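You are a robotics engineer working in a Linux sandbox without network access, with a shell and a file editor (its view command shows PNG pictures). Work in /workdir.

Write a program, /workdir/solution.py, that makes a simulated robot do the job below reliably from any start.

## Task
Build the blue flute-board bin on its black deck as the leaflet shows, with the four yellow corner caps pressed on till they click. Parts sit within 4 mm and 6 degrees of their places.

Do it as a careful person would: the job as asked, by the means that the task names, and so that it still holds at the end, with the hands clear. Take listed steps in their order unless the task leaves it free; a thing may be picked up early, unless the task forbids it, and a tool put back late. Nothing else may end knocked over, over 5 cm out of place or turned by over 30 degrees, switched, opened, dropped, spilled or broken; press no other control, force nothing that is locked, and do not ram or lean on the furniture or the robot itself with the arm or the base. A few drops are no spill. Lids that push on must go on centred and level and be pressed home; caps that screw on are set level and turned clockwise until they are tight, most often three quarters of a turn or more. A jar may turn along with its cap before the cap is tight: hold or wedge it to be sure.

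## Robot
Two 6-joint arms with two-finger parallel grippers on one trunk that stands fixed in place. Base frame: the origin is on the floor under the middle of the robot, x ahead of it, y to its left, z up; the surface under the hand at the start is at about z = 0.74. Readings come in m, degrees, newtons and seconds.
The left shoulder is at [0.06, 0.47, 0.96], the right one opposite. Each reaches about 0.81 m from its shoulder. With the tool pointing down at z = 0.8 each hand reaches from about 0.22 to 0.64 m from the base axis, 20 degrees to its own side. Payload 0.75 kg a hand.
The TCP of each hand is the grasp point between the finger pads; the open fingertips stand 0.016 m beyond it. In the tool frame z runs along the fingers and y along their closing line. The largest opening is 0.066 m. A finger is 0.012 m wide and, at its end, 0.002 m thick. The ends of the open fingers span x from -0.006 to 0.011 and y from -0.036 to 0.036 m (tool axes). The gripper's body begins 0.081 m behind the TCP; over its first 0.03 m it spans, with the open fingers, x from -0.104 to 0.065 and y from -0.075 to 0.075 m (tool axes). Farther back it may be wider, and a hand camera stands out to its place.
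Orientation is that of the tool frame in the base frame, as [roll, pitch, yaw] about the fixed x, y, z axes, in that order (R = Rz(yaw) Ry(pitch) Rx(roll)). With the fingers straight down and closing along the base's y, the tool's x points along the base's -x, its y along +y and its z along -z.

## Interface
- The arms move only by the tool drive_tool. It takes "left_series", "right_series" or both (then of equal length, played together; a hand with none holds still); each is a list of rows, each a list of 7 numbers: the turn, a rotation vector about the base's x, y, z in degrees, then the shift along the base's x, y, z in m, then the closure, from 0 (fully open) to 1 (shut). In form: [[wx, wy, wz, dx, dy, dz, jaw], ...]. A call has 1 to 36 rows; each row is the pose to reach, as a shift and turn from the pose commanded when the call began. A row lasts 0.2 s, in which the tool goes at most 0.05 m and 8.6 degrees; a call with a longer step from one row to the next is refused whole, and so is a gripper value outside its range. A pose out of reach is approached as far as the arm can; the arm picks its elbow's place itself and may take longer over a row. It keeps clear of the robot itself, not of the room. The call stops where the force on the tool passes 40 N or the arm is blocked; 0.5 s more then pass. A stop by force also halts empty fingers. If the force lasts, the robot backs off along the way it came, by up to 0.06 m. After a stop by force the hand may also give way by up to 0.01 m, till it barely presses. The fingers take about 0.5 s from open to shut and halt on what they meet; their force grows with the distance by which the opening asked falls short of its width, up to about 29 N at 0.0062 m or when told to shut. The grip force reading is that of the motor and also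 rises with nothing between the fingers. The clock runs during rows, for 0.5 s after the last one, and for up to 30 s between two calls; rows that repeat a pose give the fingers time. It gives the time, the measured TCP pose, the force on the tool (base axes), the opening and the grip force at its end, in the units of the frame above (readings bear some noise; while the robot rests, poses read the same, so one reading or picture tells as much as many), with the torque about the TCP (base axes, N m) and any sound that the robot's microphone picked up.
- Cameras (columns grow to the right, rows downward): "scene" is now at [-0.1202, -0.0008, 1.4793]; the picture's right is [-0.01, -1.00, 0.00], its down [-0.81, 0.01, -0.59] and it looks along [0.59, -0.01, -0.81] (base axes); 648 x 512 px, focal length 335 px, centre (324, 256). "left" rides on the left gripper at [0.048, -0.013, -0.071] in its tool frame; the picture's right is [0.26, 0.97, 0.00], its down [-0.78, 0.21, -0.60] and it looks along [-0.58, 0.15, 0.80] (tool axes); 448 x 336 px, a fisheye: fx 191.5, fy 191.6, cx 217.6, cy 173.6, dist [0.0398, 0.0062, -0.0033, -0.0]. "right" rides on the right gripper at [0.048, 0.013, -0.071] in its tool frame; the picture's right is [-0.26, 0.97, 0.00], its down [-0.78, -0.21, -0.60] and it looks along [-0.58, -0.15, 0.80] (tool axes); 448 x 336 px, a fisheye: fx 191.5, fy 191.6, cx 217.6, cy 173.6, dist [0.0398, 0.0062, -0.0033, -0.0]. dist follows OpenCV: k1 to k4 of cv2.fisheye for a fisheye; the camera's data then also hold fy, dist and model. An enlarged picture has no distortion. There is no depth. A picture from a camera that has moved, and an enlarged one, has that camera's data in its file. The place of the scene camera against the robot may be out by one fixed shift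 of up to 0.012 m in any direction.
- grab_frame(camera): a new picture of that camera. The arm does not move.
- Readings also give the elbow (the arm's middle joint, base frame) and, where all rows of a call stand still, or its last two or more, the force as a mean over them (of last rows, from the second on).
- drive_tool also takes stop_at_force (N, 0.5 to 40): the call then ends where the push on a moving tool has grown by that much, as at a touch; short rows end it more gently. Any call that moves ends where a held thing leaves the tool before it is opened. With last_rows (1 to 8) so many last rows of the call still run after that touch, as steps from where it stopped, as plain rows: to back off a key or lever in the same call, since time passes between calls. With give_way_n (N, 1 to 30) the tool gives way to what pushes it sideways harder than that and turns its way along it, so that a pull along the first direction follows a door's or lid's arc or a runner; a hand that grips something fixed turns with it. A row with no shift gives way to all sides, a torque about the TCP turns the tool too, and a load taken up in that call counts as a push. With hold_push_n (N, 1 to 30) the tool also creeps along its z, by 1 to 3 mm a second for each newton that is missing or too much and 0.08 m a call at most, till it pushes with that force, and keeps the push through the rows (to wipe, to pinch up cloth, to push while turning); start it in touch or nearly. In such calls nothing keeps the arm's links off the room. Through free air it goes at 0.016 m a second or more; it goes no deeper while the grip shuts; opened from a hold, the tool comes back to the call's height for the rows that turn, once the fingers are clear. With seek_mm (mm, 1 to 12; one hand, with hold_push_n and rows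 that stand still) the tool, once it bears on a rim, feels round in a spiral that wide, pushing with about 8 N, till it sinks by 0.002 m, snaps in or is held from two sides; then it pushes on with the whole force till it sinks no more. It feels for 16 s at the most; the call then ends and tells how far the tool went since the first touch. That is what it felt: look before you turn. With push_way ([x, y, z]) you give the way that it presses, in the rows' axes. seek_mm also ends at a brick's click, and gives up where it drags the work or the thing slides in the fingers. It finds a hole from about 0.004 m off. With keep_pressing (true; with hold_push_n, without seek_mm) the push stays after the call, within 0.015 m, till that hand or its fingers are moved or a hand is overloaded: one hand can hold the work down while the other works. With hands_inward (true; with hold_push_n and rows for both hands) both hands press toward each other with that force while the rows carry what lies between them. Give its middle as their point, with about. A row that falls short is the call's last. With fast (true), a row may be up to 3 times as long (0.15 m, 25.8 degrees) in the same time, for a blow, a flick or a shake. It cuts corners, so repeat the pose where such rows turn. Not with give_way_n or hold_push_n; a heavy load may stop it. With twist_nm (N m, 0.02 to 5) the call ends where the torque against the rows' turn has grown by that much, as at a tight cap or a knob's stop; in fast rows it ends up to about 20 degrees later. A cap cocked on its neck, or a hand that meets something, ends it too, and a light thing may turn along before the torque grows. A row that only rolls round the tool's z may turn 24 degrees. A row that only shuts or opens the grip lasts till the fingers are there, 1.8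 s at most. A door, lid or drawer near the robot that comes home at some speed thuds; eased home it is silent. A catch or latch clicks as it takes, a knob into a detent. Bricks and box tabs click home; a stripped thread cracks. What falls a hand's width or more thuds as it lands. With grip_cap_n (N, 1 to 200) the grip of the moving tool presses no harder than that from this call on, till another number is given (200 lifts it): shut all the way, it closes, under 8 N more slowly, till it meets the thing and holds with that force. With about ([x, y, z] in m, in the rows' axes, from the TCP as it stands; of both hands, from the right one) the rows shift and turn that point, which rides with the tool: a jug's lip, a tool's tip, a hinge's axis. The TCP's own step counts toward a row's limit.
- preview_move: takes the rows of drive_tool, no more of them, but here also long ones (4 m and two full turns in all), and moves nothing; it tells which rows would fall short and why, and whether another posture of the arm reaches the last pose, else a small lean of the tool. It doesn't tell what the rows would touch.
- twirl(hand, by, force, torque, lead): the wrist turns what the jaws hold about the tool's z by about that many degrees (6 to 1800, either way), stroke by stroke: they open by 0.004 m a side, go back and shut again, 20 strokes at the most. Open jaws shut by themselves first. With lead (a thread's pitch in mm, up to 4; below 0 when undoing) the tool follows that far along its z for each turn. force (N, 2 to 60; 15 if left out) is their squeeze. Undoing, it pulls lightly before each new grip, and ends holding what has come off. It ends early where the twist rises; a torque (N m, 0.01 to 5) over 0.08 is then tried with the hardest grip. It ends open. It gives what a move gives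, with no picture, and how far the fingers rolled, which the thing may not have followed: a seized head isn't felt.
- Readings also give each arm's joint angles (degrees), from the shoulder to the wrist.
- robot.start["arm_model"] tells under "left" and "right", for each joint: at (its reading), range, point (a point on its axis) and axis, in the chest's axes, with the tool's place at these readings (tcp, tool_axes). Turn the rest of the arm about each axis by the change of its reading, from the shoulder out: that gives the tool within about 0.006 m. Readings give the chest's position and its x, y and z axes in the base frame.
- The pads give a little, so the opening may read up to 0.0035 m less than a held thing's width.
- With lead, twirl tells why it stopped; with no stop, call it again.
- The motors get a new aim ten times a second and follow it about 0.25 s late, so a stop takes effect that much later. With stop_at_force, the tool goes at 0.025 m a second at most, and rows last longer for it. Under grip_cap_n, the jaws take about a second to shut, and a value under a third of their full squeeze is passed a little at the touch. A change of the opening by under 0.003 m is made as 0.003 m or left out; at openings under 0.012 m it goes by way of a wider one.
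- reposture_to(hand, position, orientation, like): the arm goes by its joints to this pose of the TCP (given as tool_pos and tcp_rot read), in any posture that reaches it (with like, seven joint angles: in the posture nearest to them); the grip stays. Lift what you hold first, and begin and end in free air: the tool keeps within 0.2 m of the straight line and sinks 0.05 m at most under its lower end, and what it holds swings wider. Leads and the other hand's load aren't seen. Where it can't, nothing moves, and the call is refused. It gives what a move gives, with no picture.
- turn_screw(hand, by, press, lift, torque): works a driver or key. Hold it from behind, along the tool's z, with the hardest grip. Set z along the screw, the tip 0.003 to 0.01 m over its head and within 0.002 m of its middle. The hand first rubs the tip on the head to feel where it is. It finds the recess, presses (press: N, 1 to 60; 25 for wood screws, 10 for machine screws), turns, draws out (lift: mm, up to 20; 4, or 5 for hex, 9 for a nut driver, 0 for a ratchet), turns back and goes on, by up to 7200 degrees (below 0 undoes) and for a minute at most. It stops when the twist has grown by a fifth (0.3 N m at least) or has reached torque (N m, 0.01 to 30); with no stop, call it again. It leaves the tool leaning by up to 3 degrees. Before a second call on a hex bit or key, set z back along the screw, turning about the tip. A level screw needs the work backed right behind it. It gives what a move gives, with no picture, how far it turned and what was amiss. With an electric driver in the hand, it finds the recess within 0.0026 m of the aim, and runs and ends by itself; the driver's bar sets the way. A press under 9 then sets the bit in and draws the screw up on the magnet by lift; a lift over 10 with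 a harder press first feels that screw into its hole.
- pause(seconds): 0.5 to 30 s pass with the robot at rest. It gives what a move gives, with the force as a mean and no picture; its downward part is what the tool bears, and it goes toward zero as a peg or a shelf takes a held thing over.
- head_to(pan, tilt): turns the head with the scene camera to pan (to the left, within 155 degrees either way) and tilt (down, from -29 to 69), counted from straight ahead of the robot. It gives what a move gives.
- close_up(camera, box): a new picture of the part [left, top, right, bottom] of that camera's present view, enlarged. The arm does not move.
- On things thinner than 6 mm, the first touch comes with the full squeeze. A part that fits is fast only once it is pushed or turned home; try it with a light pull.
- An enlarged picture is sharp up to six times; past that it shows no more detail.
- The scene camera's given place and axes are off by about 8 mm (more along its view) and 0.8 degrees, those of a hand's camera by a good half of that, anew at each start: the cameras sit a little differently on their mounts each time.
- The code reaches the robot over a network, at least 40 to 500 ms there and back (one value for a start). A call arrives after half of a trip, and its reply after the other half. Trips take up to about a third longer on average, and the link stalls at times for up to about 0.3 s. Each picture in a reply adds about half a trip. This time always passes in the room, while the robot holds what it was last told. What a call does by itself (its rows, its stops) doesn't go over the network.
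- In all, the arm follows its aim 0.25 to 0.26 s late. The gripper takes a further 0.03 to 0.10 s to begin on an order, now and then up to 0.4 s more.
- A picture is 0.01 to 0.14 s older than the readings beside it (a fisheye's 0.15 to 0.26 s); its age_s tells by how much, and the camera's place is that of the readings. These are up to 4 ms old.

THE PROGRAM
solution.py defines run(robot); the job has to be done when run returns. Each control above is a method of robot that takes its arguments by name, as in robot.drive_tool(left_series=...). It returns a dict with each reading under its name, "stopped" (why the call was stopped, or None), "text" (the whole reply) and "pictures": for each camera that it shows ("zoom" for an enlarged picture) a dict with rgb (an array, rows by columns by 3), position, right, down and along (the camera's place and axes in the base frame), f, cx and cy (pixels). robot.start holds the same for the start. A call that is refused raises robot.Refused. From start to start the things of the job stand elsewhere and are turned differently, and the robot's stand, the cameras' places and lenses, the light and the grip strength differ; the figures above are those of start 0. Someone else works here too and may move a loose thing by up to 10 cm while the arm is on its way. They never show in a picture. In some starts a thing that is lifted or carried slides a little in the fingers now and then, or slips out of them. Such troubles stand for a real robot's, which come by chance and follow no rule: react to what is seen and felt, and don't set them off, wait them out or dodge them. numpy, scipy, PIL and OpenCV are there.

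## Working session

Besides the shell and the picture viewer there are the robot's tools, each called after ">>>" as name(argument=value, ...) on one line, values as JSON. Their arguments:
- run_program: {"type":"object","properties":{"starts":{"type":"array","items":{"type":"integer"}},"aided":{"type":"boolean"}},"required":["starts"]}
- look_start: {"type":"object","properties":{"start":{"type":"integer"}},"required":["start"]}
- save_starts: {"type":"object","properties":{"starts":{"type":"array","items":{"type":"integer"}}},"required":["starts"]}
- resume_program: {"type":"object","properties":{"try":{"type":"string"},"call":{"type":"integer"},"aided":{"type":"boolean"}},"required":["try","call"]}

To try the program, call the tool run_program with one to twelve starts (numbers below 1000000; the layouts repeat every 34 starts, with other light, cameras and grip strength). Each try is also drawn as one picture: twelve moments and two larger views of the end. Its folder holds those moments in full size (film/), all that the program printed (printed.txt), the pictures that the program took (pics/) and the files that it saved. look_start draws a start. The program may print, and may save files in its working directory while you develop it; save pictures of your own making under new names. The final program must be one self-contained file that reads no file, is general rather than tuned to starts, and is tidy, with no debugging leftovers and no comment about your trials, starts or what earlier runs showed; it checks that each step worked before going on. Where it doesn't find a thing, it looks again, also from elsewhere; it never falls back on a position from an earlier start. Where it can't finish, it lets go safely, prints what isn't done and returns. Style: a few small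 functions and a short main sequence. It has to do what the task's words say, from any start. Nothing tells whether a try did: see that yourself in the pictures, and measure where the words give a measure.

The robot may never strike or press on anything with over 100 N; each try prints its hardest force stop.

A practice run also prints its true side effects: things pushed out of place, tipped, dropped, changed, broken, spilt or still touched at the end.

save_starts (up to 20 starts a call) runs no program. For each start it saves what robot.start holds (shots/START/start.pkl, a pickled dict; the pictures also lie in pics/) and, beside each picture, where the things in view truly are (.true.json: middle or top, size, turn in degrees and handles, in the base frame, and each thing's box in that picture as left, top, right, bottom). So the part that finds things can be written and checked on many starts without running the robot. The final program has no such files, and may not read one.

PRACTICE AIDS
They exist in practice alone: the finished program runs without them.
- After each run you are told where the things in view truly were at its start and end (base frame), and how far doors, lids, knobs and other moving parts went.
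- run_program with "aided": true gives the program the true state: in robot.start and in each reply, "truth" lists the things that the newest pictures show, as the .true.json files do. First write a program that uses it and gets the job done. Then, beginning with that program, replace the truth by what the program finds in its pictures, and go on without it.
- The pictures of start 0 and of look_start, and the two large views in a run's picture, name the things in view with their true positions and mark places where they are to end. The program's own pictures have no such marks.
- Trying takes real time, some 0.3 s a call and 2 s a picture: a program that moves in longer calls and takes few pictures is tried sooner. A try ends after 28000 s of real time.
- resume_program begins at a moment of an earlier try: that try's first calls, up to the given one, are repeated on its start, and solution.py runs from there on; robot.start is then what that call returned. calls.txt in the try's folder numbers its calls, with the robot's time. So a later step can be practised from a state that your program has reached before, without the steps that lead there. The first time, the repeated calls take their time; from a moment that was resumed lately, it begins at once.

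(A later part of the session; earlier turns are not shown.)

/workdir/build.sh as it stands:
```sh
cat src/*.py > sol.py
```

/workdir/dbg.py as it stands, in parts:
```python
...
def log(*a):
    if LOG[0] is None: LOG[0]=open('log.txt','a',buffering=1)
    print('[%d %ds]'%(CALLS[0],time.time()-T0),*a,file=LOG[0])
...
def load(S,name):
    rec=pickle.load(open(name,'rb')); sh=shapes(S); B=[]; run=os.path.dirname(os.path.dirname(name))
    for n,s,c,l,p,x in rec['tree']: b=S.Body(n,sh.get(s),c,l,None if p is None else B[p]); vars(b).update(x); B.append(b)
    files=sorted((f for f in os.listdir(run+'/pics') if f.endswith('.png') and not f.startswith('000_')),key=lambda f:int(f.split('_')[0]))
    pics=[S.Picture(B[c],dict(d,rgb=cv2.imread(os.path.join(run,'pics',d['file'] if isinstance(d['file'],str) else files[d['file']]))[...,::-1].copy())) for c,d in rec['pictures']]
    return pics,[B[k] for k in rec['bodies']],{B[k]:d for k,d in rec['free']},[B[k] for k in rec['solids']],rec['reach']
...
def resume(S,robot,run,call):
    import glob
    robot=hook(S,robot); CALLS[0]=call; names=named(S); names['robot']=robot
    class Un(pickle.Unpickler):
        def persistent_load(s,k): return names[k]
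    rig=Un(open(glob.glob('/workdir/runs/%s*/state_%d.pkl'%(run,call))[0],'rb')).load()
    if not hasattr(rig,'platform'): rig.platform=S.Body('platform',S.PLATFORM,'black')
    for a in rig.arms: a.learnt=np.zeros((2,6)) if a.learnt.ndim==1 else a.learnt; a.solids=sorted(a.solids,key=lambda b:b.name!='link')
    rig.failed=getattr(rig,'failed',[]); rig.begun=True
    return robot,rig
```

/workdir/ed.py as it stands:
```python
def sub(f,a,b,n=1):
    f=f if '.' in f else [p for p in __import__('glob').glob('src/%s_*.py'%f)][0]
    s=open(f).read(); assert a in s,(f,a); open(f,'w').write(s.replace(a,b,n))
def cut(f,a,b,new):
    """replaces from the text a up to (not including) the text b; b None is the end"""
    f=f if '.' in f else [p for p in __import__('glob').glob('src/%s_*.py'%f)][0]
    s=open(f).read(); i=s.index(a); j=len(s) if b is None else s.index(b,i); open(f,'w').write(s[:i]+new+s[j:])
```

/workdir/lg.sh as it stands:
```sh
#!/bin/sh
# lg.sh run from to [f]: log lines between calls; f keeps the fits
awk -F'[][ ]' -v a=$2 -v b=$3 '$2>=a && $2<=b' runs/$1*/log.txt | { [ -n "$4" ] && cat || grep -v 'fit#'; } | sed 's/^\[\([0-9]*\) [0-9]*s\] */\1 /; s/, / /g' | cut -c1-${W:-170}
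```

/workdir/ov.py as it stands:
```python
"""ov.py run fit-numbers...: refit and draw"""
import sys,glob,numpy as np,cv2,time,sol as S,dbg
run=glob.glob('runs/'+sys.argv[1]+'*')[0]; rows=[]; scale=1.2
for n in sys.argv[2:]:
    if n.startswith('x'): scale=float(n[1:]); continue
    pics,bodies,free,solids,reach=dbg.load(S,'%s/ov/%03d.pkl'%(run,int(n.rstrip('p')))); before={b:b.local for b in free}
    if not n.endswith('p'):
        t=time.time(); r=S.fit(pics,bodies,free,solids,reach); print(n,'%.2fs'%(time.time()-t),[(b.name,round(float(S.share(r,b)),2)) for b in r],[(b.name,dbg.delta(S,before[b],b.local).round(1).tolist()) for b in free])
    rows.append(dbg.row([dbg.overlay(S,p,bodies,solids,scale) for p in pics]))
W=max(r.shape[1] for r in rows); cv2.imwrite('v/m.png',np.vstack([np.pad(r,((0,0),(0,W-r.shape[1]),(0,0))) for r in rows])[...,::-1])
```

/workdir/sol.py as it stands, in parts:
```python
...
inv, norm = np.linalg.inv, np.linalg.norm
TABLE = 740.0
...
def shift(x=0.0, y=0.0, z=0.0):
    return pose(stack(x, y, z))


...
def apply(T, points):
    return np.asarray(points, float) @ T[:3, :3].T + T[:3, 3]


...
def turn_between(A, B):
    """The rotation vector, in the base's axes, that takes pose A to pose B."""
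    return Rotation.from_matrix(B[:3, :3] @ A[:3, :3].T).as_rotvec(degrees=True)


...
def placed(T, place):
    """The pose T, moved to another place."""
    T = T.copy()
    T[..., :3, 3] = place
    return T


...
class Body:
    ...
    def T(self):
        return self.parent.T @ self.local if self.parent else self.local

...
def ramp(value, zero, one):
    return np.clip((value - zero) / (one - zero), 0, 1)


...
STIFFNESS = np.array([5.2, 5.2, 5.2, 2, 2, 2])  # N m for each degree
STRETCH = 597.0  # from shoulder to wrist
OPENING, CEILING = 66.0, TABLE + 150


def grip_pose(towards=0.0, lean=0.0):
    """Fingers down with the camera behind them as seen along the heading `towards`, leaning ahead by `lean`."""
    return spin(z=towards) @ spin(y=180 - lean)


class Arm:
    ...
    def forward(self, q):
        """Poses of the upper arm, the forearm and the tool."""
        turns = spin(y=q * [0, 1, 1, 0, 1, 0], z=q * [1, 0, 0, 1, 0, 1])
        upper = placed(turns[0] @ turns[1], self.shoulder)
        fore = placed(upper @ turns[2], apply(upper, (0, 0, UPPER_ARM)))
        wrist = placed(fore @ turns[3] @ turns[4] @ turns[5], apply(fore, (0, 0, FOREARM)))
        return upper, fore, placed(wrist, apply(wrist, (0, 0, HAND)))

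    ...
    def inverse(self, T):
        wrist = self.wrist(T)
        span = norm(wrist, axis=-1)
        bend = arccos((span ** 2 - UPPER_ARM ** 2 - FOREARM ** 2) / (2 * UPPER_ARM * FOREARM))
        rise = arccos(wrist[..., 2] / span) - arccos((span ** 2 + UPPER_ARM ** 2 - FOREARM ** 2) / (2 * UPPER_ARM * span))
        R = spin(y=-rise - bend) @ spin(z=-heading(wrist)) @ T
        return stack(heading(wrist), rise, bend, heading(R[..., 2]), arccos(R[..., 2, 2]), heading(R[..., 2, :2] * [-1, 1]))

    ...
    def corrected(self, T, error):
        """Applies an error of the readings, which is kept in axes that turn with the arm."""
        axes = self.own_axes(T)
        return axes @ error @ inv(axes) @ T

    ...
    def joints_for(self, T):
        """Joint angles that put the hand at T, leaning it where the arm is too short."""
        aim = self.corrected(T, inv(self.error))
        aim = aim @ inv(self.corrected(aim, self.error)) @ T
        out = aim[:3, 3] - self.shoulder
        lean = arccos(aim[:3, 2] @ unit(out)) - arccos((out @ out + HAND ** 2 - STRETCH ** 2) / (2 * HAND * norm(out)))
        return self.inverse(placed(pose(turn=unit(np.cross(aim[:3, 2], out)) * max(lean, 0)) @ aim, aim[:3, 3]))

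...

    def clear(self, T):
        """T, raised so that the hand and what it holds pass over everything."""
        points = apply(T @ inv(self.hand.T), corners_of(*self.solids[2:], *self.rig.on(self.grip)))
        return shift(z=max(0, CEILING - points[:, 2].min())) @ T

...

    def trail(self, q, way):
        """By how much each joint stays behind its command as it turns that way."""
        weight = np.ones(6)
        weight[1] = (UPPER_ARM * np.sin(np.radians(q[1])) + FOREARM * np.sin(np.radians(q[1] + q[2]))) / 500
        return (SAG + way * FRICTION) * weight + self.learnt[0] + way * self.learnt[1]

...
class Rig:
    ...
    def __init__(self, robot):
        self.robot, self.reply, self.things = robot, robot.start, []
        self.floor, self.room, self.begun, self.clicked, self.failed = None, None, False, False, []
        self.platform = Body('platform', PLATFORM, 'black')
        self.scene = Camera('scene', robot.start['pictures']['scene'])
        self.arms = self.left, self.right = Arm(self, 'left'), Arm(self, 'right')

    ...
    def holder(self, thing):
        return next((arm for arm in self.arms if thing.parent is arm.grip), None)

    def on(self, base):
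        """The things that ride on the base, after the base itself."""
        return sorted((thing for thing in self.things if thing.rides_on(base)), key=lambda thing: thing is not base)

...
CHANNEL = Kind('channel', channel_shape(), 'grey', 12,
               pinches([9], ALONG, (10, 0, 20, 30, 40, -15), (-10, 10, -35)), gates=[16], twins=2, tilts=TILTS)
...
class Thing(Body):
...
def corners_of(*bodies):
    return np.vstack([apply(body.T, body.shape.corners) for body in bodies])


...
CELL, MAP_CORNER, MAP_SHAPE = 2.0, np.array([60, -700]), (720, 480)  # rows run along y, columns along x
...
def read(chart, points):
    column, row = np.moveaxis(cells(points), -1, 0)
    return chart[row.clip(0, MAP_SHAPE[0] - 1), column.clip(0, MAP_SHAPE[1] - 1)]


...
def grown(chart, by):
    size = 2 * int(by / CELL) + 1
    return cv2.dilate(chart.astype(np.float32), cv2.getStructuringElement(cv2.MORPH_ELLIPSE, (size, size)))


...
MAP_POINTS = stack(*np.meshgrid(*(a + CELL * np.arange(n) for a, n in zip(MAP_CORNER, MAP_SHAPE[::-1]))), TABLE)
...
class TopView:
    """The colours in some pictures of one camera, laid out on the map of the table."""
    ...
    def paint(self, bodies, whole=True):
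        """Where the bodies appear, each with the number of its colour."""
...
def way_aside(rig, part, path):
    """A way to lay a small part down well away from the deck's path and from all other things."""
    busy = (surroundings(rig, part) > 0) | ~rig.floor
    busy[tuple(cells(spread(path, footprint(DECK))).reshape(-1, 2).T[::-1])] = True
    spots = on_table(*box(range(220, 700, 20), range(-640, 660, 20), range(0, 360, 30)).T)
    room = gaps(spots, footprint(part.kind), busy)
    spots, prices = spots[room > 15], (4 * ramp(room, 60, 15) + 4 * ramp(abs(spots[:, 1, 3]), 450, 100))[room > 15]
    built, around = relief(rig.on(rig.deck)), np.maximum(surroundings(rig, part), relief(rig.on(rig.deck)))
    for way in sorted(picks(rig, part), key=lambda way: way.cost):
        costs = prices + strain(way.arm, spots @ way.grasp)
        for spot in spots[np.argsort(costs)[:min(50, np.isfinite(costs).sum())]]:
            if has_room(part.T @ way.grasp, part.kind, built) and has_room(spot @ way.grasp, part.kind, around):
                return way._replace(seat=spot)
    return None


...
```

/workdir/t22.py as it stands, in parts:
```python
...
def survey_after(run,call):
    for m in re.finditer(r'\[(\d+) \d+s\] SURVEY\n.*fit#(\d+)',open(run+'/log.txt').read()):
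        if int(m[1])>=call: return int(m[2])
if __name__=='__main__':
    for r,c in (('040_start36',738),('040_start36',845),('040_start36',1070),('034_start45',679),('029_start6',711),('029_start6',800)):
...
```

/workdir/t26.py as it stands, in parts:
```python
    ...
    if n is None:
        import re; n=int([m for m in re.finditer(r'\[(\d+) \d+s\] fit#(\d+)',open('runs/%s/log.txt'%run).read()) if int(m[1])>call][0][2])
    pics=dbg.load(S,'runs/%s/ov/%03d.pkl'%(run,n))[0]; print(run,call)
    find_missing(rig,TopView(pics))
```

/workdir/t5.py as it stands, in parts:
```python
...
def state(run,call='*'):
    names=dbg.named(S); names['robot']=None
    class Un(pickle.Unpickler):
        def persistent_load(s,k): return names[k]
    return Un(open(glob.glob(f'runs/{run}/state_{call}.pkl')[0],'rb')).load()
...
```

View /workdir/v/m.png

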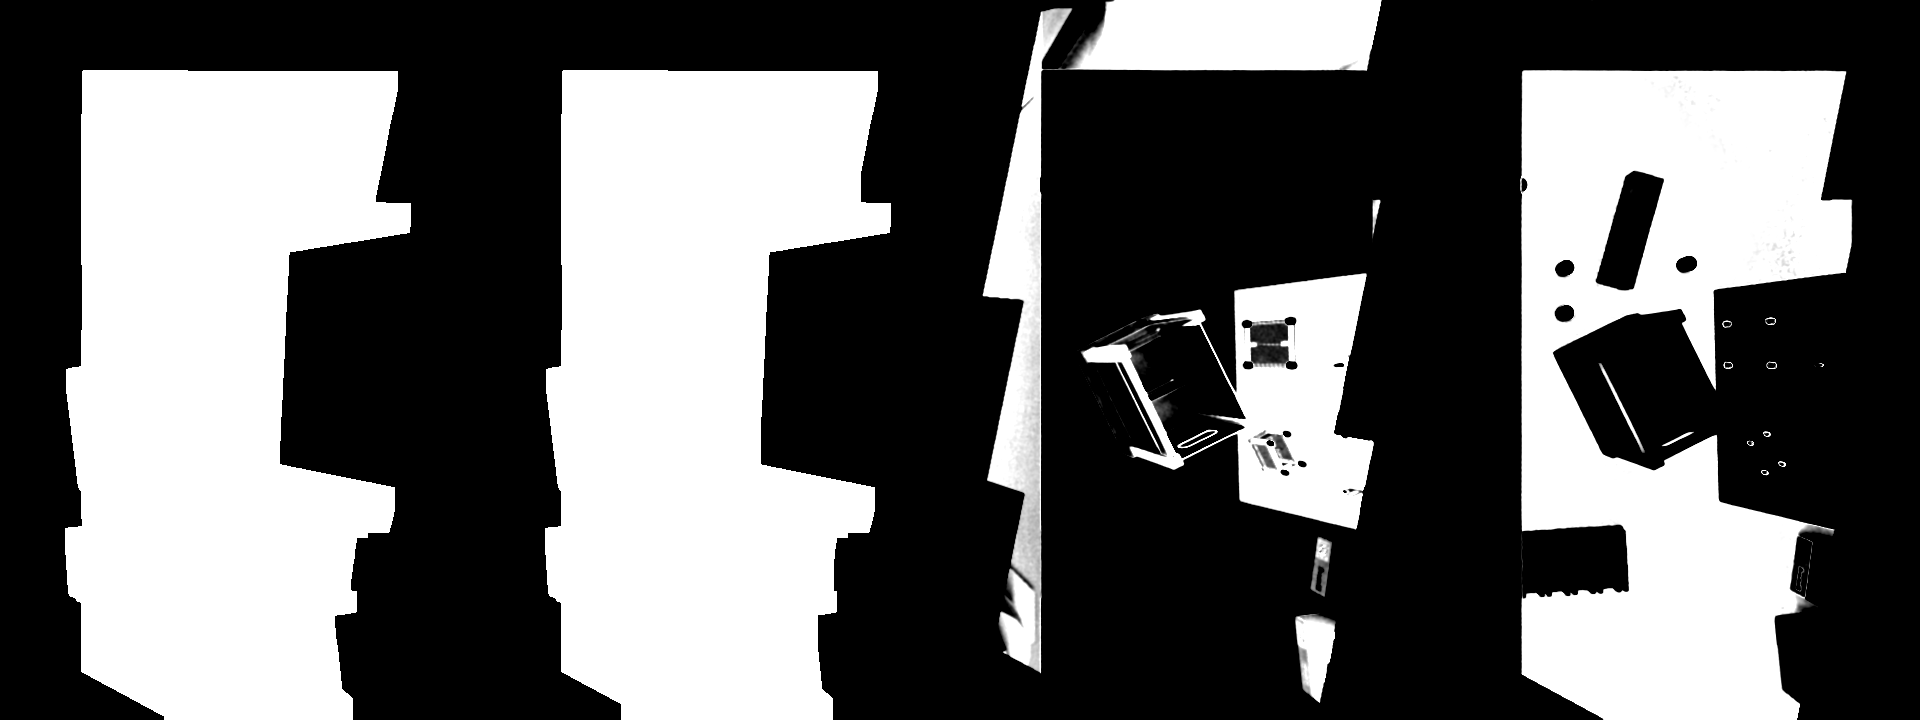

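View /workdir/runs/046_start6/film.png

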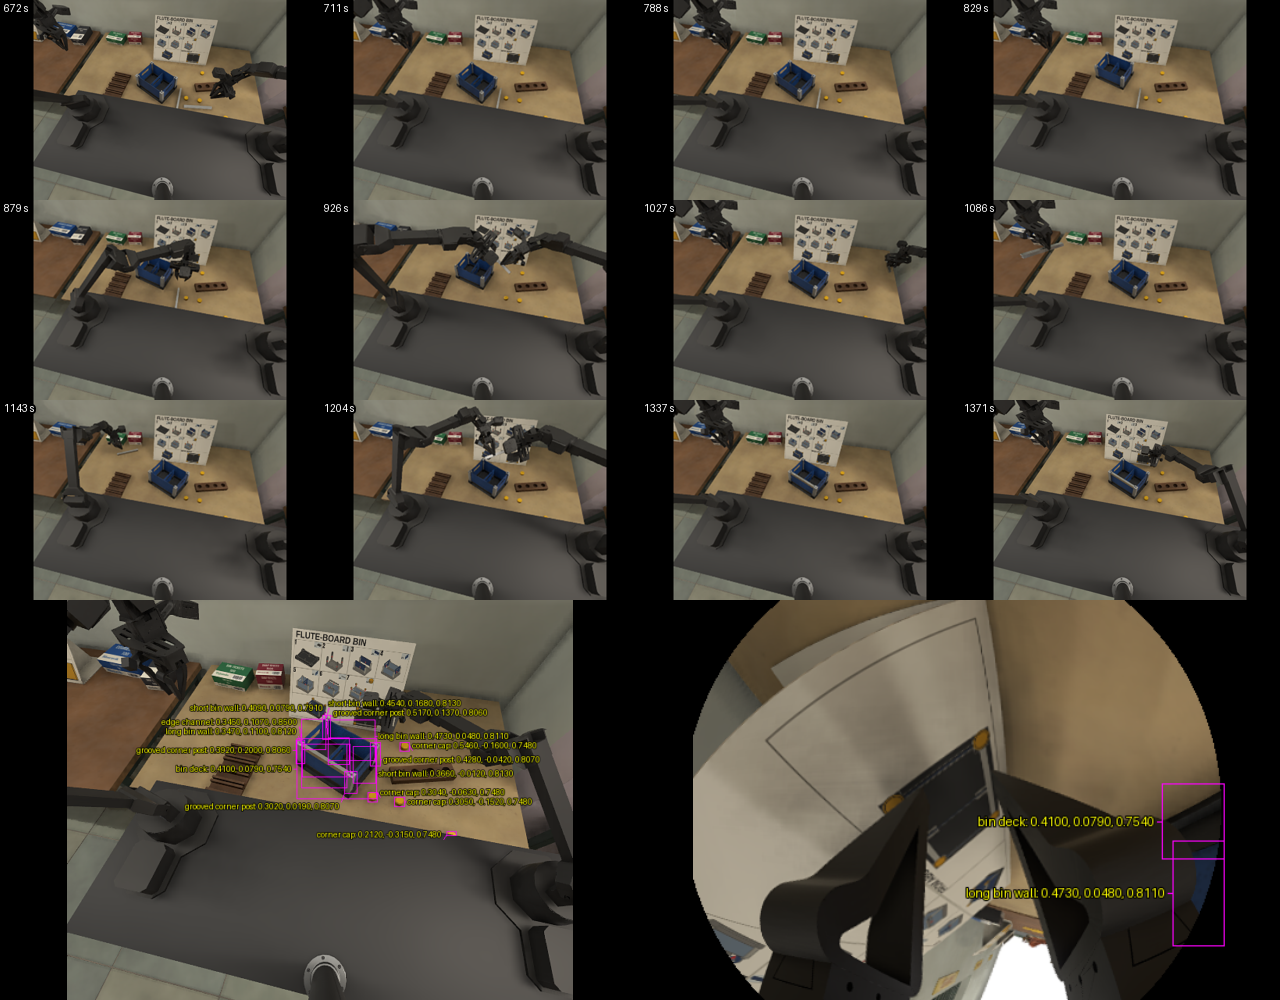

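```bash
cd /workdir; W=200 ./lg.sh 046_start6 1144 1210 f | cut -c1-150; sed -n '/^1165 /,/^1182 /p' runs/046_start6/calls.txt; ls runs/046_start6/pics | sed -n '1,200p' | tr '\n' ' '
```

```text
1144 SURVEY
1148 POSTURE channel (683,-490,1) 12 True
1148 fit#251 0.7s ra=0.96 di=0.86 wa=0.50 wa=0.82 wa=0.73 wa=0.62 de=0.76 st=0.95 po=0.85 po=0.85 po=0.84 po=0.83 ca=0.70 ca=0.74 ca=0.68 ca=0.39 ch=0
1148 DIFFERS ['channel(178,-117,-79) e[505.0 -362.0 2.0] a80 tilt90']
1148 TAKE right channel (683,-490,1) lean 20 head 1 tilt 0 cost 1.5
1152 fit#252 0.1s ra=0.00 di=0.00 wa=0.00 wa=0.00 wa=0.00 wa=0.00 de=0.00 st=0.00 po=0.00 po=0.00 po=0.00 po=0.00 ca=0.00 ca=0.00 ca=0.00 ca=0.00 ch=0
1152 fit#253 0.1s ra=0.00 di=0.00 wa=0.00 wa=0.00 wa=0.00 wa=0.00 de=0.00 st=0.00 po=0.00 po=0.00 po=0.00 po=0.00 ca=0.00 ca=0.00 ca=0.00 ca=0.00 ch=0
1152 fit#254 0.1s ra=0.00 di=0.00 wa=0.00 wa=0.00 wa=0.00 wa=0.00 de=0.00 st=0.00 po=0.00 po=0.00 po=0.00 po=0.00 ca=0.00 ca=0.00 ca=0.00 ca=0.00 ch=0
1152 fit#255 0.1s ra=0.00 di=0.00 wa=0.00 wa=0.00 wa=0.00 wa=0.00 de=0.00 st=0.00 po=0.00 po=0.00 po=0.00 po=0.00 ca=0.00 ca=0.00 ca=0.00 ca=0.00 ch=0
1155 fit#256 0.1s ch=0.88 | hand[-0.6 -0.2 -2.2 0.1 0.2 0.1]
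1159 fit#271 0.1s ch=0.88 | hand[2.1 -2.8 -3.2 -1.0 0.2 0.1]
1166 fit#286 0.1s ch=0.84 | hand[-0.4 0.4 -1.0 0.0 0.2 0.0]
1174 fit#287 0.1s ch=0.71 | grip[-0.7 0.2 0.2 0.2 -0.4 0.5]
1174 INSERT channel (0,-70,180) joints [64 55 52 0 55 1]
1178 fit#302 0.2s ra=0.69 di=0.69 wa=0.15 wa=0.79 wa=0.38 wa=0.25 de=0.73 st=0.00 po=0.08 po=0.61 po=0.57 po=0.70 ca=0.00 ca=0.00 ca=0.00 ca=0.00 | ha
1178 fit#303 0.2s ra=0.68 di=0.67 wa=0.15 wa=0.80 wa=0.38 wa=0.25 de=0.73 st=0.00 po=0.08 po=0.61 po=0.57 po=0.73 ca=0.00 ca=0.00 ca=0.00 ca=0.00 | 
1178 fit#304 0.2s ra=0.69 di=0.67 wa=0.15 wa=0.80 wa=0.38 wa=0.25 de=0.73 st=0.00 po=0.17 po=0.61 po=0.53 po=0.71 ca=0.00 ca=0.00 ca=0.00 ca=0.00 | ha
1178 fit#305 0.2s ra=0.68 di=0.67 wa=0.15 wa=0.80 wa=0.38 wa=0.25 de=0.74 st=0.00 po=0.08 po=0.61 po=0.57 po=0.73 ca=0.00 ca=0.00 ca=0.00 ca=0.00 | 
1181 fit#306 0.7s ch=0.87 de=0.85 di=0.74 wa=0.71 wa=0.72 wa=0.51 wa=0.47 po=0.88 po=0.75 po=0.60 po=0.88 | grip[-0.5 0.1 0.7 0.3 4.9 0.7]
1181 offset [-11.2 7.5 41.5 -0.6 5.9 -0.5] grip [-1.3 0.9 4.5] lean [0.4 -0.1] Fz -2.9
1186 fit#321 0.5s ch=0.83 de=0.72 di=0.78 wa=0.65 wa=0.74 wa=0.46 wa=0.48 po=0.89 po=0.82 po=0.09 po=0.82 | grip[-0.0 0.1 -0.0 0.3 -0.0 0.7]
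1186 offset [1.4 -1.2 20.1 -0.1 0.2 0.1] grip [-1.3 0.8 4.5] lean [0.4 -0.1] Fz 4.4
1191 fit#322 0.5s ch=0.82 de=0.75 di=0.75 wa=0.65 wa=0.73 wa=0.41 wa=0.47 po=0.87 po=0.84 po=0.29 po=0.86 | grip[-0.3 0.1 0.3 0.2 2.5 0.5]
1191 offset [-0.3 0.2 18.8 -0.1 2.4 0.3] grip [-1.6 1.2 7.0] lean [0.4 -0.0] Fz 3.9
1195 fit#323 0.4s ch=0.83 de=0.80 di=0.82 wa=0.82 wa=0.68 wa=0.38 wa=0.56 po=0.89 po=0.82 po=0.00 po=0.83 | 
1195 offset [-0.3 0.8 7.9 0.1 -0.1 0.0] grip [-1.6 1.1 6.8] lean [0.3 0.3] Fz -3.1
1197 press 10 sank 7.4 F [-0.7 -0.3 7.7] opening 11.6
1200 fit#324 0.6s ch=0.87 de=0.85 di=0.82 wa=0.79 wa=0.15 wa=0.49 wa=0.82 po=0.88 po=0.71 po=0.17 po=0.79 | grip[0.3 0.2 -0.3 0.2 -1.0 0.4] post[-0.0 
1200 offset [-2.5 0.7 0.5 -0.1 -0.1 0.1] grip [-1.4 0.8 5.8] lean [-1.2 -0.2] Fz -6.9
1205 fit#325 0.5s ch=0.75 de=0.88 di=0.82 wa=0.69 wa=0.18 wa=0.73 wa=0.75 po=0.92 po=0.86 po=0.55 po=0.87 | post[-0.0 0.0 0.4 1.4 0.0 -0.0]
1205 seated [0.3 0.5 0.2 -0.3 0.1 0.0]
1208 SURVEY
1165 1266.6 s close_up
1166 1266.7 s close_up
1167 1267.8 s drive_tool
1168 1268.8 s drive_tool
1169 1269.8 s drive_tool
1170 1271.0 s drive_tool
1171 1273.0 s drive_tool
1172 1273.0 s grab_frame
1173 1273.1 s close_up
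1174 1273.2 s close_up
1175 1275.6 s drive_tool
1176 1279.4 s drive_tool
1177 1280.4 s drive_tool
1178 1280.4 s grab_frame
1179 1281.2 s grab_frame
1180 1281.3 s close_up
1181 1281.4 s close_up
1182 1284.2 s drive_tool
1100_zoom.json 1100_zoom.png 1101_zoom.json 1101_zoom.png 1102_zoom.json 1102_zoom.png 1103_zoom.json 1103_zoom.png 1107_left.json 1107_left.png 1108_left.json 1108_left.png 1109_zoom.json 1109_zoom.png 1110_zoom.json 1110_zoom.png 1112_left.json 1112_left.png 1113_zoom.json 1113_zoom.png 1114_zoom.json 1114_zoom.png 1119_left.json 1119_left.png 1120_zoom.json 1120_zoom.png 1121_zoom.json 1121_zoom.png 1134_zoom.json 1134_zoom.png 1135_zoom.json 1135_zoom.png 1136_zoom.json 1136_zoom.png 1137_zoom.json 1137_zoom.png 1141_left.json 1141_left.png 1142_left.json 1142_left.png 1143_zoom.json 1143_zoom.png 1144_zoom.json 1144_zoom.png 1146_left.json 1146_left.png 1147_zoom.json 1147_zoom.png 1148_zoom.json 1148_zoom.png 1150_left.json 1150_left.png 1151_zoom.json 1151_zoom.png 1152_zoom.json 1152_zoom.png 1159_left.json 1159_left.png 1160_zoom.json 1160_zoom.png 1161_zoom.json 1161_zoom.png 1165_left.json 1165_left.png 1166_zoom.json 1166_zoom.png 1170_right.json 1170_right.png 1171_right.json 1171_right.png 1172_zoom.json 1172_zoom.png 1173_zoom.json 1173_zoom.png 1175_right.json 1175_right.png 1176_zoom.json 1176_zoom.png 1177_zoom.json 1177_zoom.png 1179_right.json 1179_right.png 1180_zoom.json 1180_zoom.png 1181_zoom.json 1181_zoom.png 1194_zoom.json 1194_zoom.png 1195_zoom.json 1195_zoom.png 1196_zoom.json 1196_zoom.png 1199_right.json 1199_right.png 1207_zoom.json 1207_zoom.png 1208_zoom.json 1208_zoom.png 1209_zoom.json 1209_zoom.png 1210_zoom.json 1210_zoom.png 1214_right.json 1214_right.png 1215_right.json 1215_right.png 1216_zoom.json 1216_zoom.png 1217_zoom.json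 1217_zoom.png 1219_right.json 1219_right.png 1220_zoom.json 1220_zoom.png 1221_zoom.json 1221_zoom.png 1226_right.json 1226_right.png 1227_zoom.json 1227_zoom.png 1228_zoom.json 1228_zoom.png 1235_right.json 1235_right.png 1236_zoom.json 1236_zoom.png 1237_zoom.json 1237_zoom.png 1241_right.json 1241_right.png 1242_right.json 1242_right.png 1243_zoom.json 1243_zoom.png 1244_zoom.json 1244_zoom.png 1247_right.json 1247_right.png 1248_zoom.json 1248_zoom.png 1249_zoom.json 1249_zoom.png 1252_right.json 1252_right.png 1253_zoom.json 1253_zoom.png 1254_zoom.json 1254_zoom.png 1256_right.json 1256_right.png 1257_zoom.json 1257_zoom.png 1258_zoom.json 1258_zoom.png 1261_right.json 1261_right.png 1262_zoom.json 1262_zoom.png 1263_zoom.json 1263_zoom.png 1266_right.json 1266_right.png 1267_zoom.json 1267_zoom.png 1268_zoom.json 1268_zoom.png 1272_zoom.json 1272_zoom.png 1273_zoom.json 1273_zoom.png 1274_zoom.json 1274_zoom.png 1275_zoom.json 1275_zoom.png 1279_right.json 1279_right.png 1280_right.json 1280_right.png 1281_zoom.json 1281_zoom.png 1282_zoom.json 1282_zoom.png 1287_zoom.json 1287_zoom.png 1288_zoom.json 1288_zoom.png 1289_zoom.json 1289_zoom.png 1290_zoom.json 1290_zoom.png 1295_right.json 1295_right.png 1296_right.json 1296_right.png 1297_zoom.json 1297_zoom.png 1298_zoom.json 1298_zoom.png 1303_zoom.json 1303_zoom.png 
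```

```bash
cd /workdir; cat > t28.py <<'EOF'
"""has anything at the back of the table moved between the first and the last survey?"""
from t5 import *
import re
for run in sorted(sum([glob.glob('runs/%s*'%r) for r in sys.argv[1:]],[])):
    txt=open(run+'/log.txt').read()
    ns=[int(m[2]) for m in re.finditer(r'\[(\d+) \d+s\] SURVEY\n(?:.*POSTURE.*\n)?.*fit#(\d+)',txt)]
    try:
        ms=[]
        for n in (ns[1],ns[-1]):
            pics,bodies,free,solids,_=dbg.load(S,run+'/ov/%03d.pkl'%n); v=TopView(pics)
            ms.append((v.masks['table']>.5, (grown(v.paint(solids),16)>0)|v.unseen))
        d=(ms[0][0]!=ms[1][0])&~ms[0][1]&~ms[1][1]&(MAP_POINTS[...,0]>580)&(abs(MAP_POINTS[...,1])<550)
        d=cv2.morphologyEx(np.uint8(d),cv2.MORPH_OPEN,np.ones((3,3)))
        print(run[5:],d.sum()*4,end=' | ')
    except Exception as e: print(run[5:],'ERR',repr(e)[:40],end=' | ')
EOF
python t28.py 029 031 034 039 040 046
```

```text
029_start0 0 | 029_start17 0 | 029_start2 0 | 029_start3 0 | 029_start6 0 | 029_start9 1188 | 031_start12 0 | 031_start15 0 | 031_start4 0 | 031_start7 0 | 031_start8 0 | 031_start9 0 | 034_start39 0 | 034_start44 0 | 034_start45 0 | 034_start47 0 | 034_start48 0 | 034_start50 0 | 034_start52 0 | 034_start53 0 | 034_start6 0 | 034_start8 0 | 039_start12 0 | 039_start45 0 | 039_start47 0 | 039_start5 0 | 039_start52 0 | 039_start8 0 | 040_start35 0 | 040_start36 0 | 040_start37 0 | 040_start45 0 | 040_start47 0 | 040_start52 0 | 046_start6 37672 | 
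```

```bash
cd /workdir; python - <<'EOF'
from ed import *
cut('c',"    def clear(self, T):","    def trail(self",'''    def load_at(self, T):
        """The corners of the hand and of what it holds, with the hand at T."""
        return apply(T @ inv(self.hand.T), corners_of(*self.solids[2:], *self.rig.on(self.grip)))

    def clear(self, T):
        """T, raised so that the hand and what it holds pass over everything on the table."""
        return shift(z=max(0, CEILING - self.load_at(T)[:, 2].min())) @ T

    def swing(self, T):
        """Joint angles, row by row, that turn evenly to T.

        The shoulder lifts where the hand would dip, and the arm folds on the way if it would sweep what stands at the back.
        """
        end, room, tried = self.joints_for(T), grown(self.rig.room * (MAP_POINTS[..., 0] > 500), 30), []
        count = int(norm((end - self.joints) * [2, 2, 1.5, 1, 1, 1]) / 9) + 2
        for fold in range(0, min(25, count), 6):
            path = np.linspace(self.joints, end, count) + np.outer(np.sin(np.linspace(0, np.pi, count)), fold * FOLD)
            rubbing = 0
            for q in path:
                tool = self.corrected(self.forward(q)[2], self.error)
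                q[1] -= np.degrees((self.clear(tool) - tool)[2, 3] / norm(tool[:3, 3] - self.shoulder))
                points = self.load_at(self.clear(tool))
                rubbing += max(0, (TABLE + read(room, points) - points[:, 2]).max())
            tried.append((rubbing + fold, fold, path[1:]))
        return min(tried)[2]

''')
sub('c',"STRETCH = 597.0  # from shoulder to wrist\n","STRETCH = 597.0  # from shoulder to wrist\nFOLD = np.array([0, -1, 1.85, 0, -0.85, 0])  # draws the hand in at the same height\n")
sub('c',"self.floor, self.room, self.begun, self.clicked, self.failed = None, None, False, False, []","self.floor, self.room = None, np.zeros(MAP_SHAPE)\n        self.begun, self.clicked, self.failed = False, False, []")
sub('g',"""    spots, prices = spots[room > 15], (4 * ramp(room, 60, 15) + 4 * ramp(abs(spots[:, 1, 3]), 450, 100))[room > 15]
""","""    spots, room = spots[room > 15], room[room > 15]
    prices = 4 * ramp(room, 60, 15) + 4 * ramp(abs(spots[:, 1, 3]), 450, 100) + 2 * ramp(spots[:, 0, 3], 520, 700)
""")
EOF
sh build.sh; cat > t29.py <<'EOF'
from t5 import *
rig=state('046_start6',1144); arm=rig.right
part=[t for t in rig.things if t.kind is CHANNEL]
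for a,b,hold in (((683,-490,1),(474,48,64),1),((640,-300,1),(474,48,64),1),((600,-200,20),(474,148,64),0),((250,-400,20),(600,-100,64),1),((680,-480,0),(250,-400,20),0),((330,-300,0),(450,100,40),1),((560,-520,0),(450,100,40),1)):
    A=placed(grip_pose(a[2],20),(*a[:2],920)); B=placed(grip_pose(b[2],20),(*b[:2],920))
    arm.error=np.eye(4); arm.joints=arm.inverse(A); arm.hand.local=A
    rig.things=[t for t in rig.things if not rig.holder(t)]+[Thing(CHANNEL,inv(CHANNEL.holds[3][0]),arm.grip)]*hold
    t=time.time(); p=arm.swing(arm.clear(B)); t=time.time()-t
    P=np.array([arm.forward(q)[2][:3,3] for q in p])
    steps=[arm.forward(q)[2] for q in p]
    print(a,b,len(p),'%.2fs'%t,'mid',P[len(P)//2].round(),'fold',(np.linspace(arm.joints,p[-1],len(p)+1)[1:]-p)[len(p)//2,2].round()/-1.85,'max step',norm(np.diff(P,axis=0),axis=1).max().round(), max(norm(turn_between(x,y)) for x,y in zip(steps,steps[1:])).round())
EOF
python t29.py
```

```text
(683, -490, 1) (474, 48, 64) 13 0.03s mid [ 602. -196.  940.] fold 11.891891891891891 max step 48.0 5.0
(640, -300, 1) (474, 48, 64) 10 0.02s mid [557. -90. 939.] fold 5.945945945945946 max step 41.0 7.0
(600, -200, 20) (474, 148, 64) 10 0.02s mid [556.  18. 917.] fold -0.0 max step 39.0 5.0
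(250, -400, 20) (600, -100, 64) 30 0.06s mid [ 488. -240. 1013.] fold -0.0 max step 21.0 2.0
(680, -480, 0) (250, -400, 20) 26 0.05s mid [ 470. -394.  993.] fold -0.0 max step 20.0 1.0
(330, -300, 0) (450, 100, 40) 23 0.04s mid [447. -75. 961.] fold -0.0 max step 23.0 2.0
(560, -520, 0) (450, 100, 40) 20 0.04s mid [ 590. -189.  944.] fold 5.945945945945946 max step 38.0 2.0
```

>>> resume_program(try="045_start6", call=1039, aided=true)

```text
start 6: the program ran to its end; ended at 1511 s after 292 calls; force stops 0; side effects: none; picture: runs/047_start6/film.png
truly, at the start (base frame, m): bin deck middle [0.294, 0.158, 0.754], turned 83.0 degrees; grooved corner post middle [0.406, -0.144, 0.806], turned -74.0 degrees; grooved corner post middle [0.421, -0.197, 0.806], turned 16.0 degrees; grooved corner post middle [0.436, -0.25, 0.806], turned -74.0 degrees; grooved corner post middle [0.451, -0.303, 0.806], turned 16.0 degrees; long bin wall middle [0.368, 0.424, 0.791], turned -93.0 degrees; edge channel middle [0.244, -0.141, 0.748], turned -84.0 degrees; long bin wall middle [0.418, 0.421, 0.791], turned -93.0 degrees; edge channel middle [0.285, -0.016, 0.748], turned -2.0 degrees; short bin wall middle [0.218, 0.432, 0.793], turned -93.0 degrees; short bin wall middle [0.268, 0.429, 0.793], turned -93.0 degrees; short bin wall middle [0.318, 0.426, 0.793], turned -93.0 degrees; corner cap middle [0.305, -0.152, 0.748], turned 8.0 degrees; corner cap middle [0.546, -0.16, 0.748], turned 39.0 degrees; corner cap middle [0.212, -0.315, 0.748], turned 16.0 degrees; corner cap middle [0.304, -0.063, 0.748], turned -169.0 degrees
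truly, at the end (base frame, m): bin deck middle [0.377, 0.064, 0.754], turned -116.0 degrees; grooved corner post middle [0.269, 0.004, 0.807], turned -26.0 degrees; grooved corner post middle [0.395, -0.057, 0.807], turned 64.0 degrees; grooved corner post middle [0.484, 0.123, 0.806], turned 154.0 degrees; grooved corner post middle [0.359, 0.185, 0.806], turned -116.0 degrees; long bin wall middle [0.44, 0.034, 0.811], turned -116.0 degrees; edge channel middle [0.178, -0.117, 0.746], turned -79.0 degrees; long bin wall middle [0.314, 0.095, 0.812], turned -116.0 degrees; edge channel middle [0.313, 0.092, 0.85], turned 64.0 degrees; short bin wall middle [0.376, 0.065, 0.791], turned -26.0 degrees; short bin wall middle [0.421, 0.153, 0.813], turned -26.0 degrees; short bin wall middle [0.333, -0.027, 0.813], turned -26.0 degrees; corner cap middle [0.305, -0.152, 0.748], turned 8.0 degrees; corner cap middle [0.546, -0.16, 0.748], turned 39.0 degrees; corner cap middle [0.212, -0.315, 0.748], turned 16.0 degrees; corner cap middle [0.304, -0.063, 0.748], turned -169.0 degrees
Trouble: no channel can be taken
Trouble: no channel can be taken
```

```bash
cd /workdir; W=220 ./lg.sh 047_start6 0 9999 | grep -v "offset\|press"
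```

```text
1039 SURVEY
1043 POSTURE channel (659,455,-60) 16 False
1043 DIFFERS ['missing channel' 'missing channel']
1043 TAKE left channel (659,455,-60) lean 20 head -60 tilt 0 cost 0.0
1068 ACROSS right cost 4.3 [401.1 46.7 993.3 49.8 24.5 -33.4]
1096 SURVEY
1099 DIFFERS ['channel(178,-117,-79) e[62.0 -277.0 370.0] a-81 tilt90' 'channel(250,-399,20) e[-10.0 5.0 1.0] a0 tilt18']
1099 LAY channel (520,-460,0)
1109 SURVEY
1113 POSTURE channel (523,-464,0) 12 True
1113 DIFFERS ['channel(178,-117,-79) e[344.0 -337.0 2.0] a79 tilt90']
1113 DRAG left long wall (347,99,-116) lean 10 head -116 tilt 0 cost 0.0 (409,68,-116) -> (372,50,-117) 3
1140 SURVEY
1143 DIFFERS ['channel(178,-117,-79) e[344.0 -337.0 2.0] a79 tilt90']
1143 TAKE right channel (523,-464,0) lean 10 head 0 tilt 0 cost 1.0
1166 INSERT channel (0,-70,180) joints [67 56 48 0 67 4]
1207 seated [-0.8 -0.2 0.3 -0.1 -0.1 0.2]
1210 SURVEY
1213 DIFFERS ['channel(178,-117,-79) e[136.0 211.0 104.0] a-37 tilt90']
1249 TROUBLE no channel can be taken
1251 SURVEY
1290 TROUBLE no channel can be taken
1292 SURVEY
1331 TROUBLE no channel can be taken
```

```bash
cd /workdir; W=200 ./lg.sh 047_start6 1213 1250 f | cut -c1-170; W=200 ./lg.sh 047_start6 1213 1250 f | grep -o 'fit#[0-9]*' | cut -c5- | awk 'NR>1 && NR%4==1' | tr '\n' ' ' > v/a.txt; python ov.py 047_start6 x1.4 $(for n in $(cat v/a.txt); do echo ${n}p; done) > /dev/null
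```

```text
1213 fit#264 0.7s ra=0.95 di=0.77 wa=0.75 wa=0.24 wa=0.78 wa=0.58 de=0.77 st=0.95 po=0.89 po=0.84 po=0.39 po=0.82 ca=0.67 ca=0.74 ca=0.70 ca=0.39 ch=0.91 | 
1213 DIFFERS ['channel(178,-117,-79) e[136.0 211.0 104.0] a-37 tilt90']
1217 fit#265 0.2s ra=0.48 di=0.56 wa=0.55 wa=0.36 wa=0.45 wa=0.00 de=0.67 st=0.90 po=0.50 po=0.43 po=0.35 po=0.54 ca=0.45 ca=0.24 ca=0.46 ca=0.43 ch=0.74 | hand[3.5 -4.3 
1217 fit#266 0.2s ra=0.50 di=0.56 wa=0.55 wa=0.43 wa=0.42 wa=0.00 de=0.66 st=0.90 po=0.50 po=0.43 po=0.35 po=0.54 ca=0.45 ca=0.24 ca=0.46 ca=0.41 ch=0.73 | 
1217 fit#267 0.2s ra=0.50 di=0.56 wa=0.55 wa=0.45 wa=0.42 wa=0.00 de=0.66 st=0.90 po=0.50 po=0.43 po=0.35 po=0.54 ca=0.45 ca=0.28 ca=0.46 ca=0.39 ch=0.73 | hand[10.2 0.9 
1217 fit#268 0.2s ra=0.52 di=0.62 wa=0.55 wa=0.36 wa=0.45 wa=0.00 de=0.67 st=0.90 po=0.50 po=0.43 po=0.35 po=0.54 ca=0.45 ca=0.24 ca=0.46 ca=0.37 ch=0.74 | 
1223 fit#269 0.2s ra=0.28 di=0.66 wa=0.63 wa=0.40 wa=0.24 wa=0.59 de=0.71 st=0.41 po=0.68 po=0.46 po=0.37 po=0.34 ca=0.38 ca=0.00 ca=0.00 ca=0.27 ch=0.75 | hand[-1.3 -1.9
1223 fit#270 0.2s ra=0.28 di=0.69 wa=0.63 wa=0.40 wa=0.25 wa=0.59 de=0.72 st=0.41 po=0.68 po=0.46 po=0.37 po=0.34 ca=0.31 ca=0.00 ca=0.00 ca=0.27 ch=0.77 | 
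1223 fit#271 0.2s ra=0.28 di=0.68 wa=0.63 wa=0.43 wa=0.28 wa=0.59 de=0.72 st=0.41 po=0.65 po=0.50 po=0.37 po=0.34 ca=0.38 ca=0.00 ca=0.00 ca=0.27 ch=0.77 | hand[-12.7 0.0
1223 fit#272 0.2s ra=0.28 di=0.67 wa=0.63 wa=0.40 wa=0.25 wa=0.59 de=0.71 st=0.41 po=0.68 po=0.50 po=0.37 po=0.38 ca=0.31 ca=0.00 ca=0.00 ca=0.27 ch=0.75 | 
1229 fit#273 0.2s ra=0.00 di=0.33 wa=0.00 wa=0.43 wa=0.43 wa=0.00 de=0.64 st=0.65 po=0.00 po=0.00 po=0.75 po=0.41 ca=0.44 ca=0.54 ca=0.38 ca=0.00 ch=0.00 | hand[-3.3 -1.7
1229 fit#274 0.2s ra=0.00 di=0.33 wa=0.00 wa=0.47 wa=0.43 wa=0.00 de=0.62 st=0.65 po=0.00 po=0.00 po=0.75 po=0.41 ca=0.44 ca=0.54 ca=0.38 ca=0.00 ch=0.00 | 
1229 fit#275 0.2s ra=0.00 di=0.33 wa=0.00 wa=0.51 wa=0.43 wa=0.00 de=0.63 st=0.65 po=0.00 po=0.00 po=0.75 po=0.41 ca=0.44 ca=0.59 ca=0.38 ca=0.00 ch=0.00 | hand[4.9 -7.3 
1229 fit#276 0.2s ra=0.00 di=0.22 wa=0.00 wa=0.44 wa=0.43 wa=0.00 de=0.61 st=0.65 po=0.00 po=0.00 po=0.75 po=0.41 ca=0.44 ca=0.56 ca=0.38 ca=0.00 ch=0.00 | 
1235 fit#277 0.2s ra=0.58 di=0.67 wa=0.71 wa=0.45 wa=0.00 wa=0.00 de=0.58 st=0.00 po=0.71 po=0.00 po=0.00 po=0.20 ca=0.00 ca=0.00 ca=0.00 ca=0.00 ch=0.69 | hand[4.8 -1.7 
1235 fit#278 0.1s ra=0.53 di=0.68 wa=0.73 wa=0.47 wa=0.00 wa=0.00 de=0.59 st=0.00 po=0.69 po=0.00 po=0.00 po=0.21 ca=0.00 ca=0.00 ca=0.00 ca=0.00 ch=0.64 | 
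1235 fit#279 0.2s ra=0.51 di=0.68 wa=0.73 wa=0.47 wa=0.00 wa=0.00 de=0.59 st=0.00 po=0.70 po=0.00 po=0.00 po=0.21 ca=0.00 ca=0.00 ca=0.00 ca=0.00 ch=0.64 | hand[-4.9 -9.3
1235 fit#280 0.2s ra=0.51 di=0.68 wa=0.73 wa=0.47 wa=0.00 wa=0.00 de=0.59 st=0.00 po=0.69 po=0.00 po=0.00 po=0.21 ca=0.00 ca=0.00 ca=0.00 ca=0.00 ch=0.64 | 
1241 fit#281 0.2s ra=0.27 di=0.26 wa=0.55 wa=0.28 wa=0.25 wa=0.00 de=0.67 st=0.86 po=0.24 po=0.33 po=0.38 po=0.09 ca=0.37 ca=0.50 ca=0.47 ca=0.48 ch=0.44 | hand[3.1 -2.3 
1241 fit#282 0.2s ra=0.27 di=0.22 wa=0.55 wa=0.28 wa=0.25 wa=0.00 de=0.68 st=0.86 po=0.24 po=0.29 po=0.38 po=0.09 ca=0.37 ca=0.50 ca=0.47 ca=0.48 ch=0.44 | 
1241 fit#283 0.2s ra=0.27 di=0.26 wa=0.55 wa=0.28 wa=0.25 wa=0.00 de=0.68 st=0.86 po=0.24 po=0.33 po=0.38 po=0.09 ca=0.37 ca=0.50 ca=0.47 ca=0.48 ch=0.44 | hand[11.8 -4.9
1241 fit#284 0.2s ra=0.27 di=0.22 wa=0.55 wa=0.24 wa=0.25 wa=0.00 de=0.68 st=0.86 po=0.24 po=0.29 po=0.38 po=0.09 ca=0.37 ca=0.50 ca=0.47 ca=0.48 ch=0.44 | 
1247 fit#285 0.2s ra=0.80 di=0.46 wa=0.42 wa=0.00 wa=0.43 wa=0.24 de=0.61 st=0.00 po=0.53 po=0.41 po=0.35 po=0.00 ca=0.09 ca=0.00 ca=0.00 ca=0.00 ch=0.64 | hand[0.4 -1.7 
1247 fit#286 0.2s ra=0.79 di=0.46 wa=0.42 wa=0.00 wa=0.48 wa=0.24 de=0.61 st=0.00 po=0.53 po=0.41 po=0.35 po=0.00 ca=0.09 ca=0.00 ca=0.00 ca=0.00 ch=0.64 | 
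1247 fit#287 0.2s ra=0.79 di=0.46 wa=0.42 wa=0.00 wa=0.48 wa=0.24 de=0.61 st=0.00 po=0.53 po=0.41 po=0.35 po=0.00 ca=0.09 ca=0.00 ca=0.00 ca=0.00 ch=0.64 | hand[-9.5 -5.3
1247 fit#288 0.2s ra=0.80 di=0.46 wa=0.42 wa=0.00 wa=0.43 wa=0.18 de=0.61 st=0.00 po=0.53 po=0.41 po=0.35 po=0.00 ca=0.09 ca=0.00 ca=0.00 ca=0.00 ch=0.64 | 
1249 TROUBLE no channel can be taken
```

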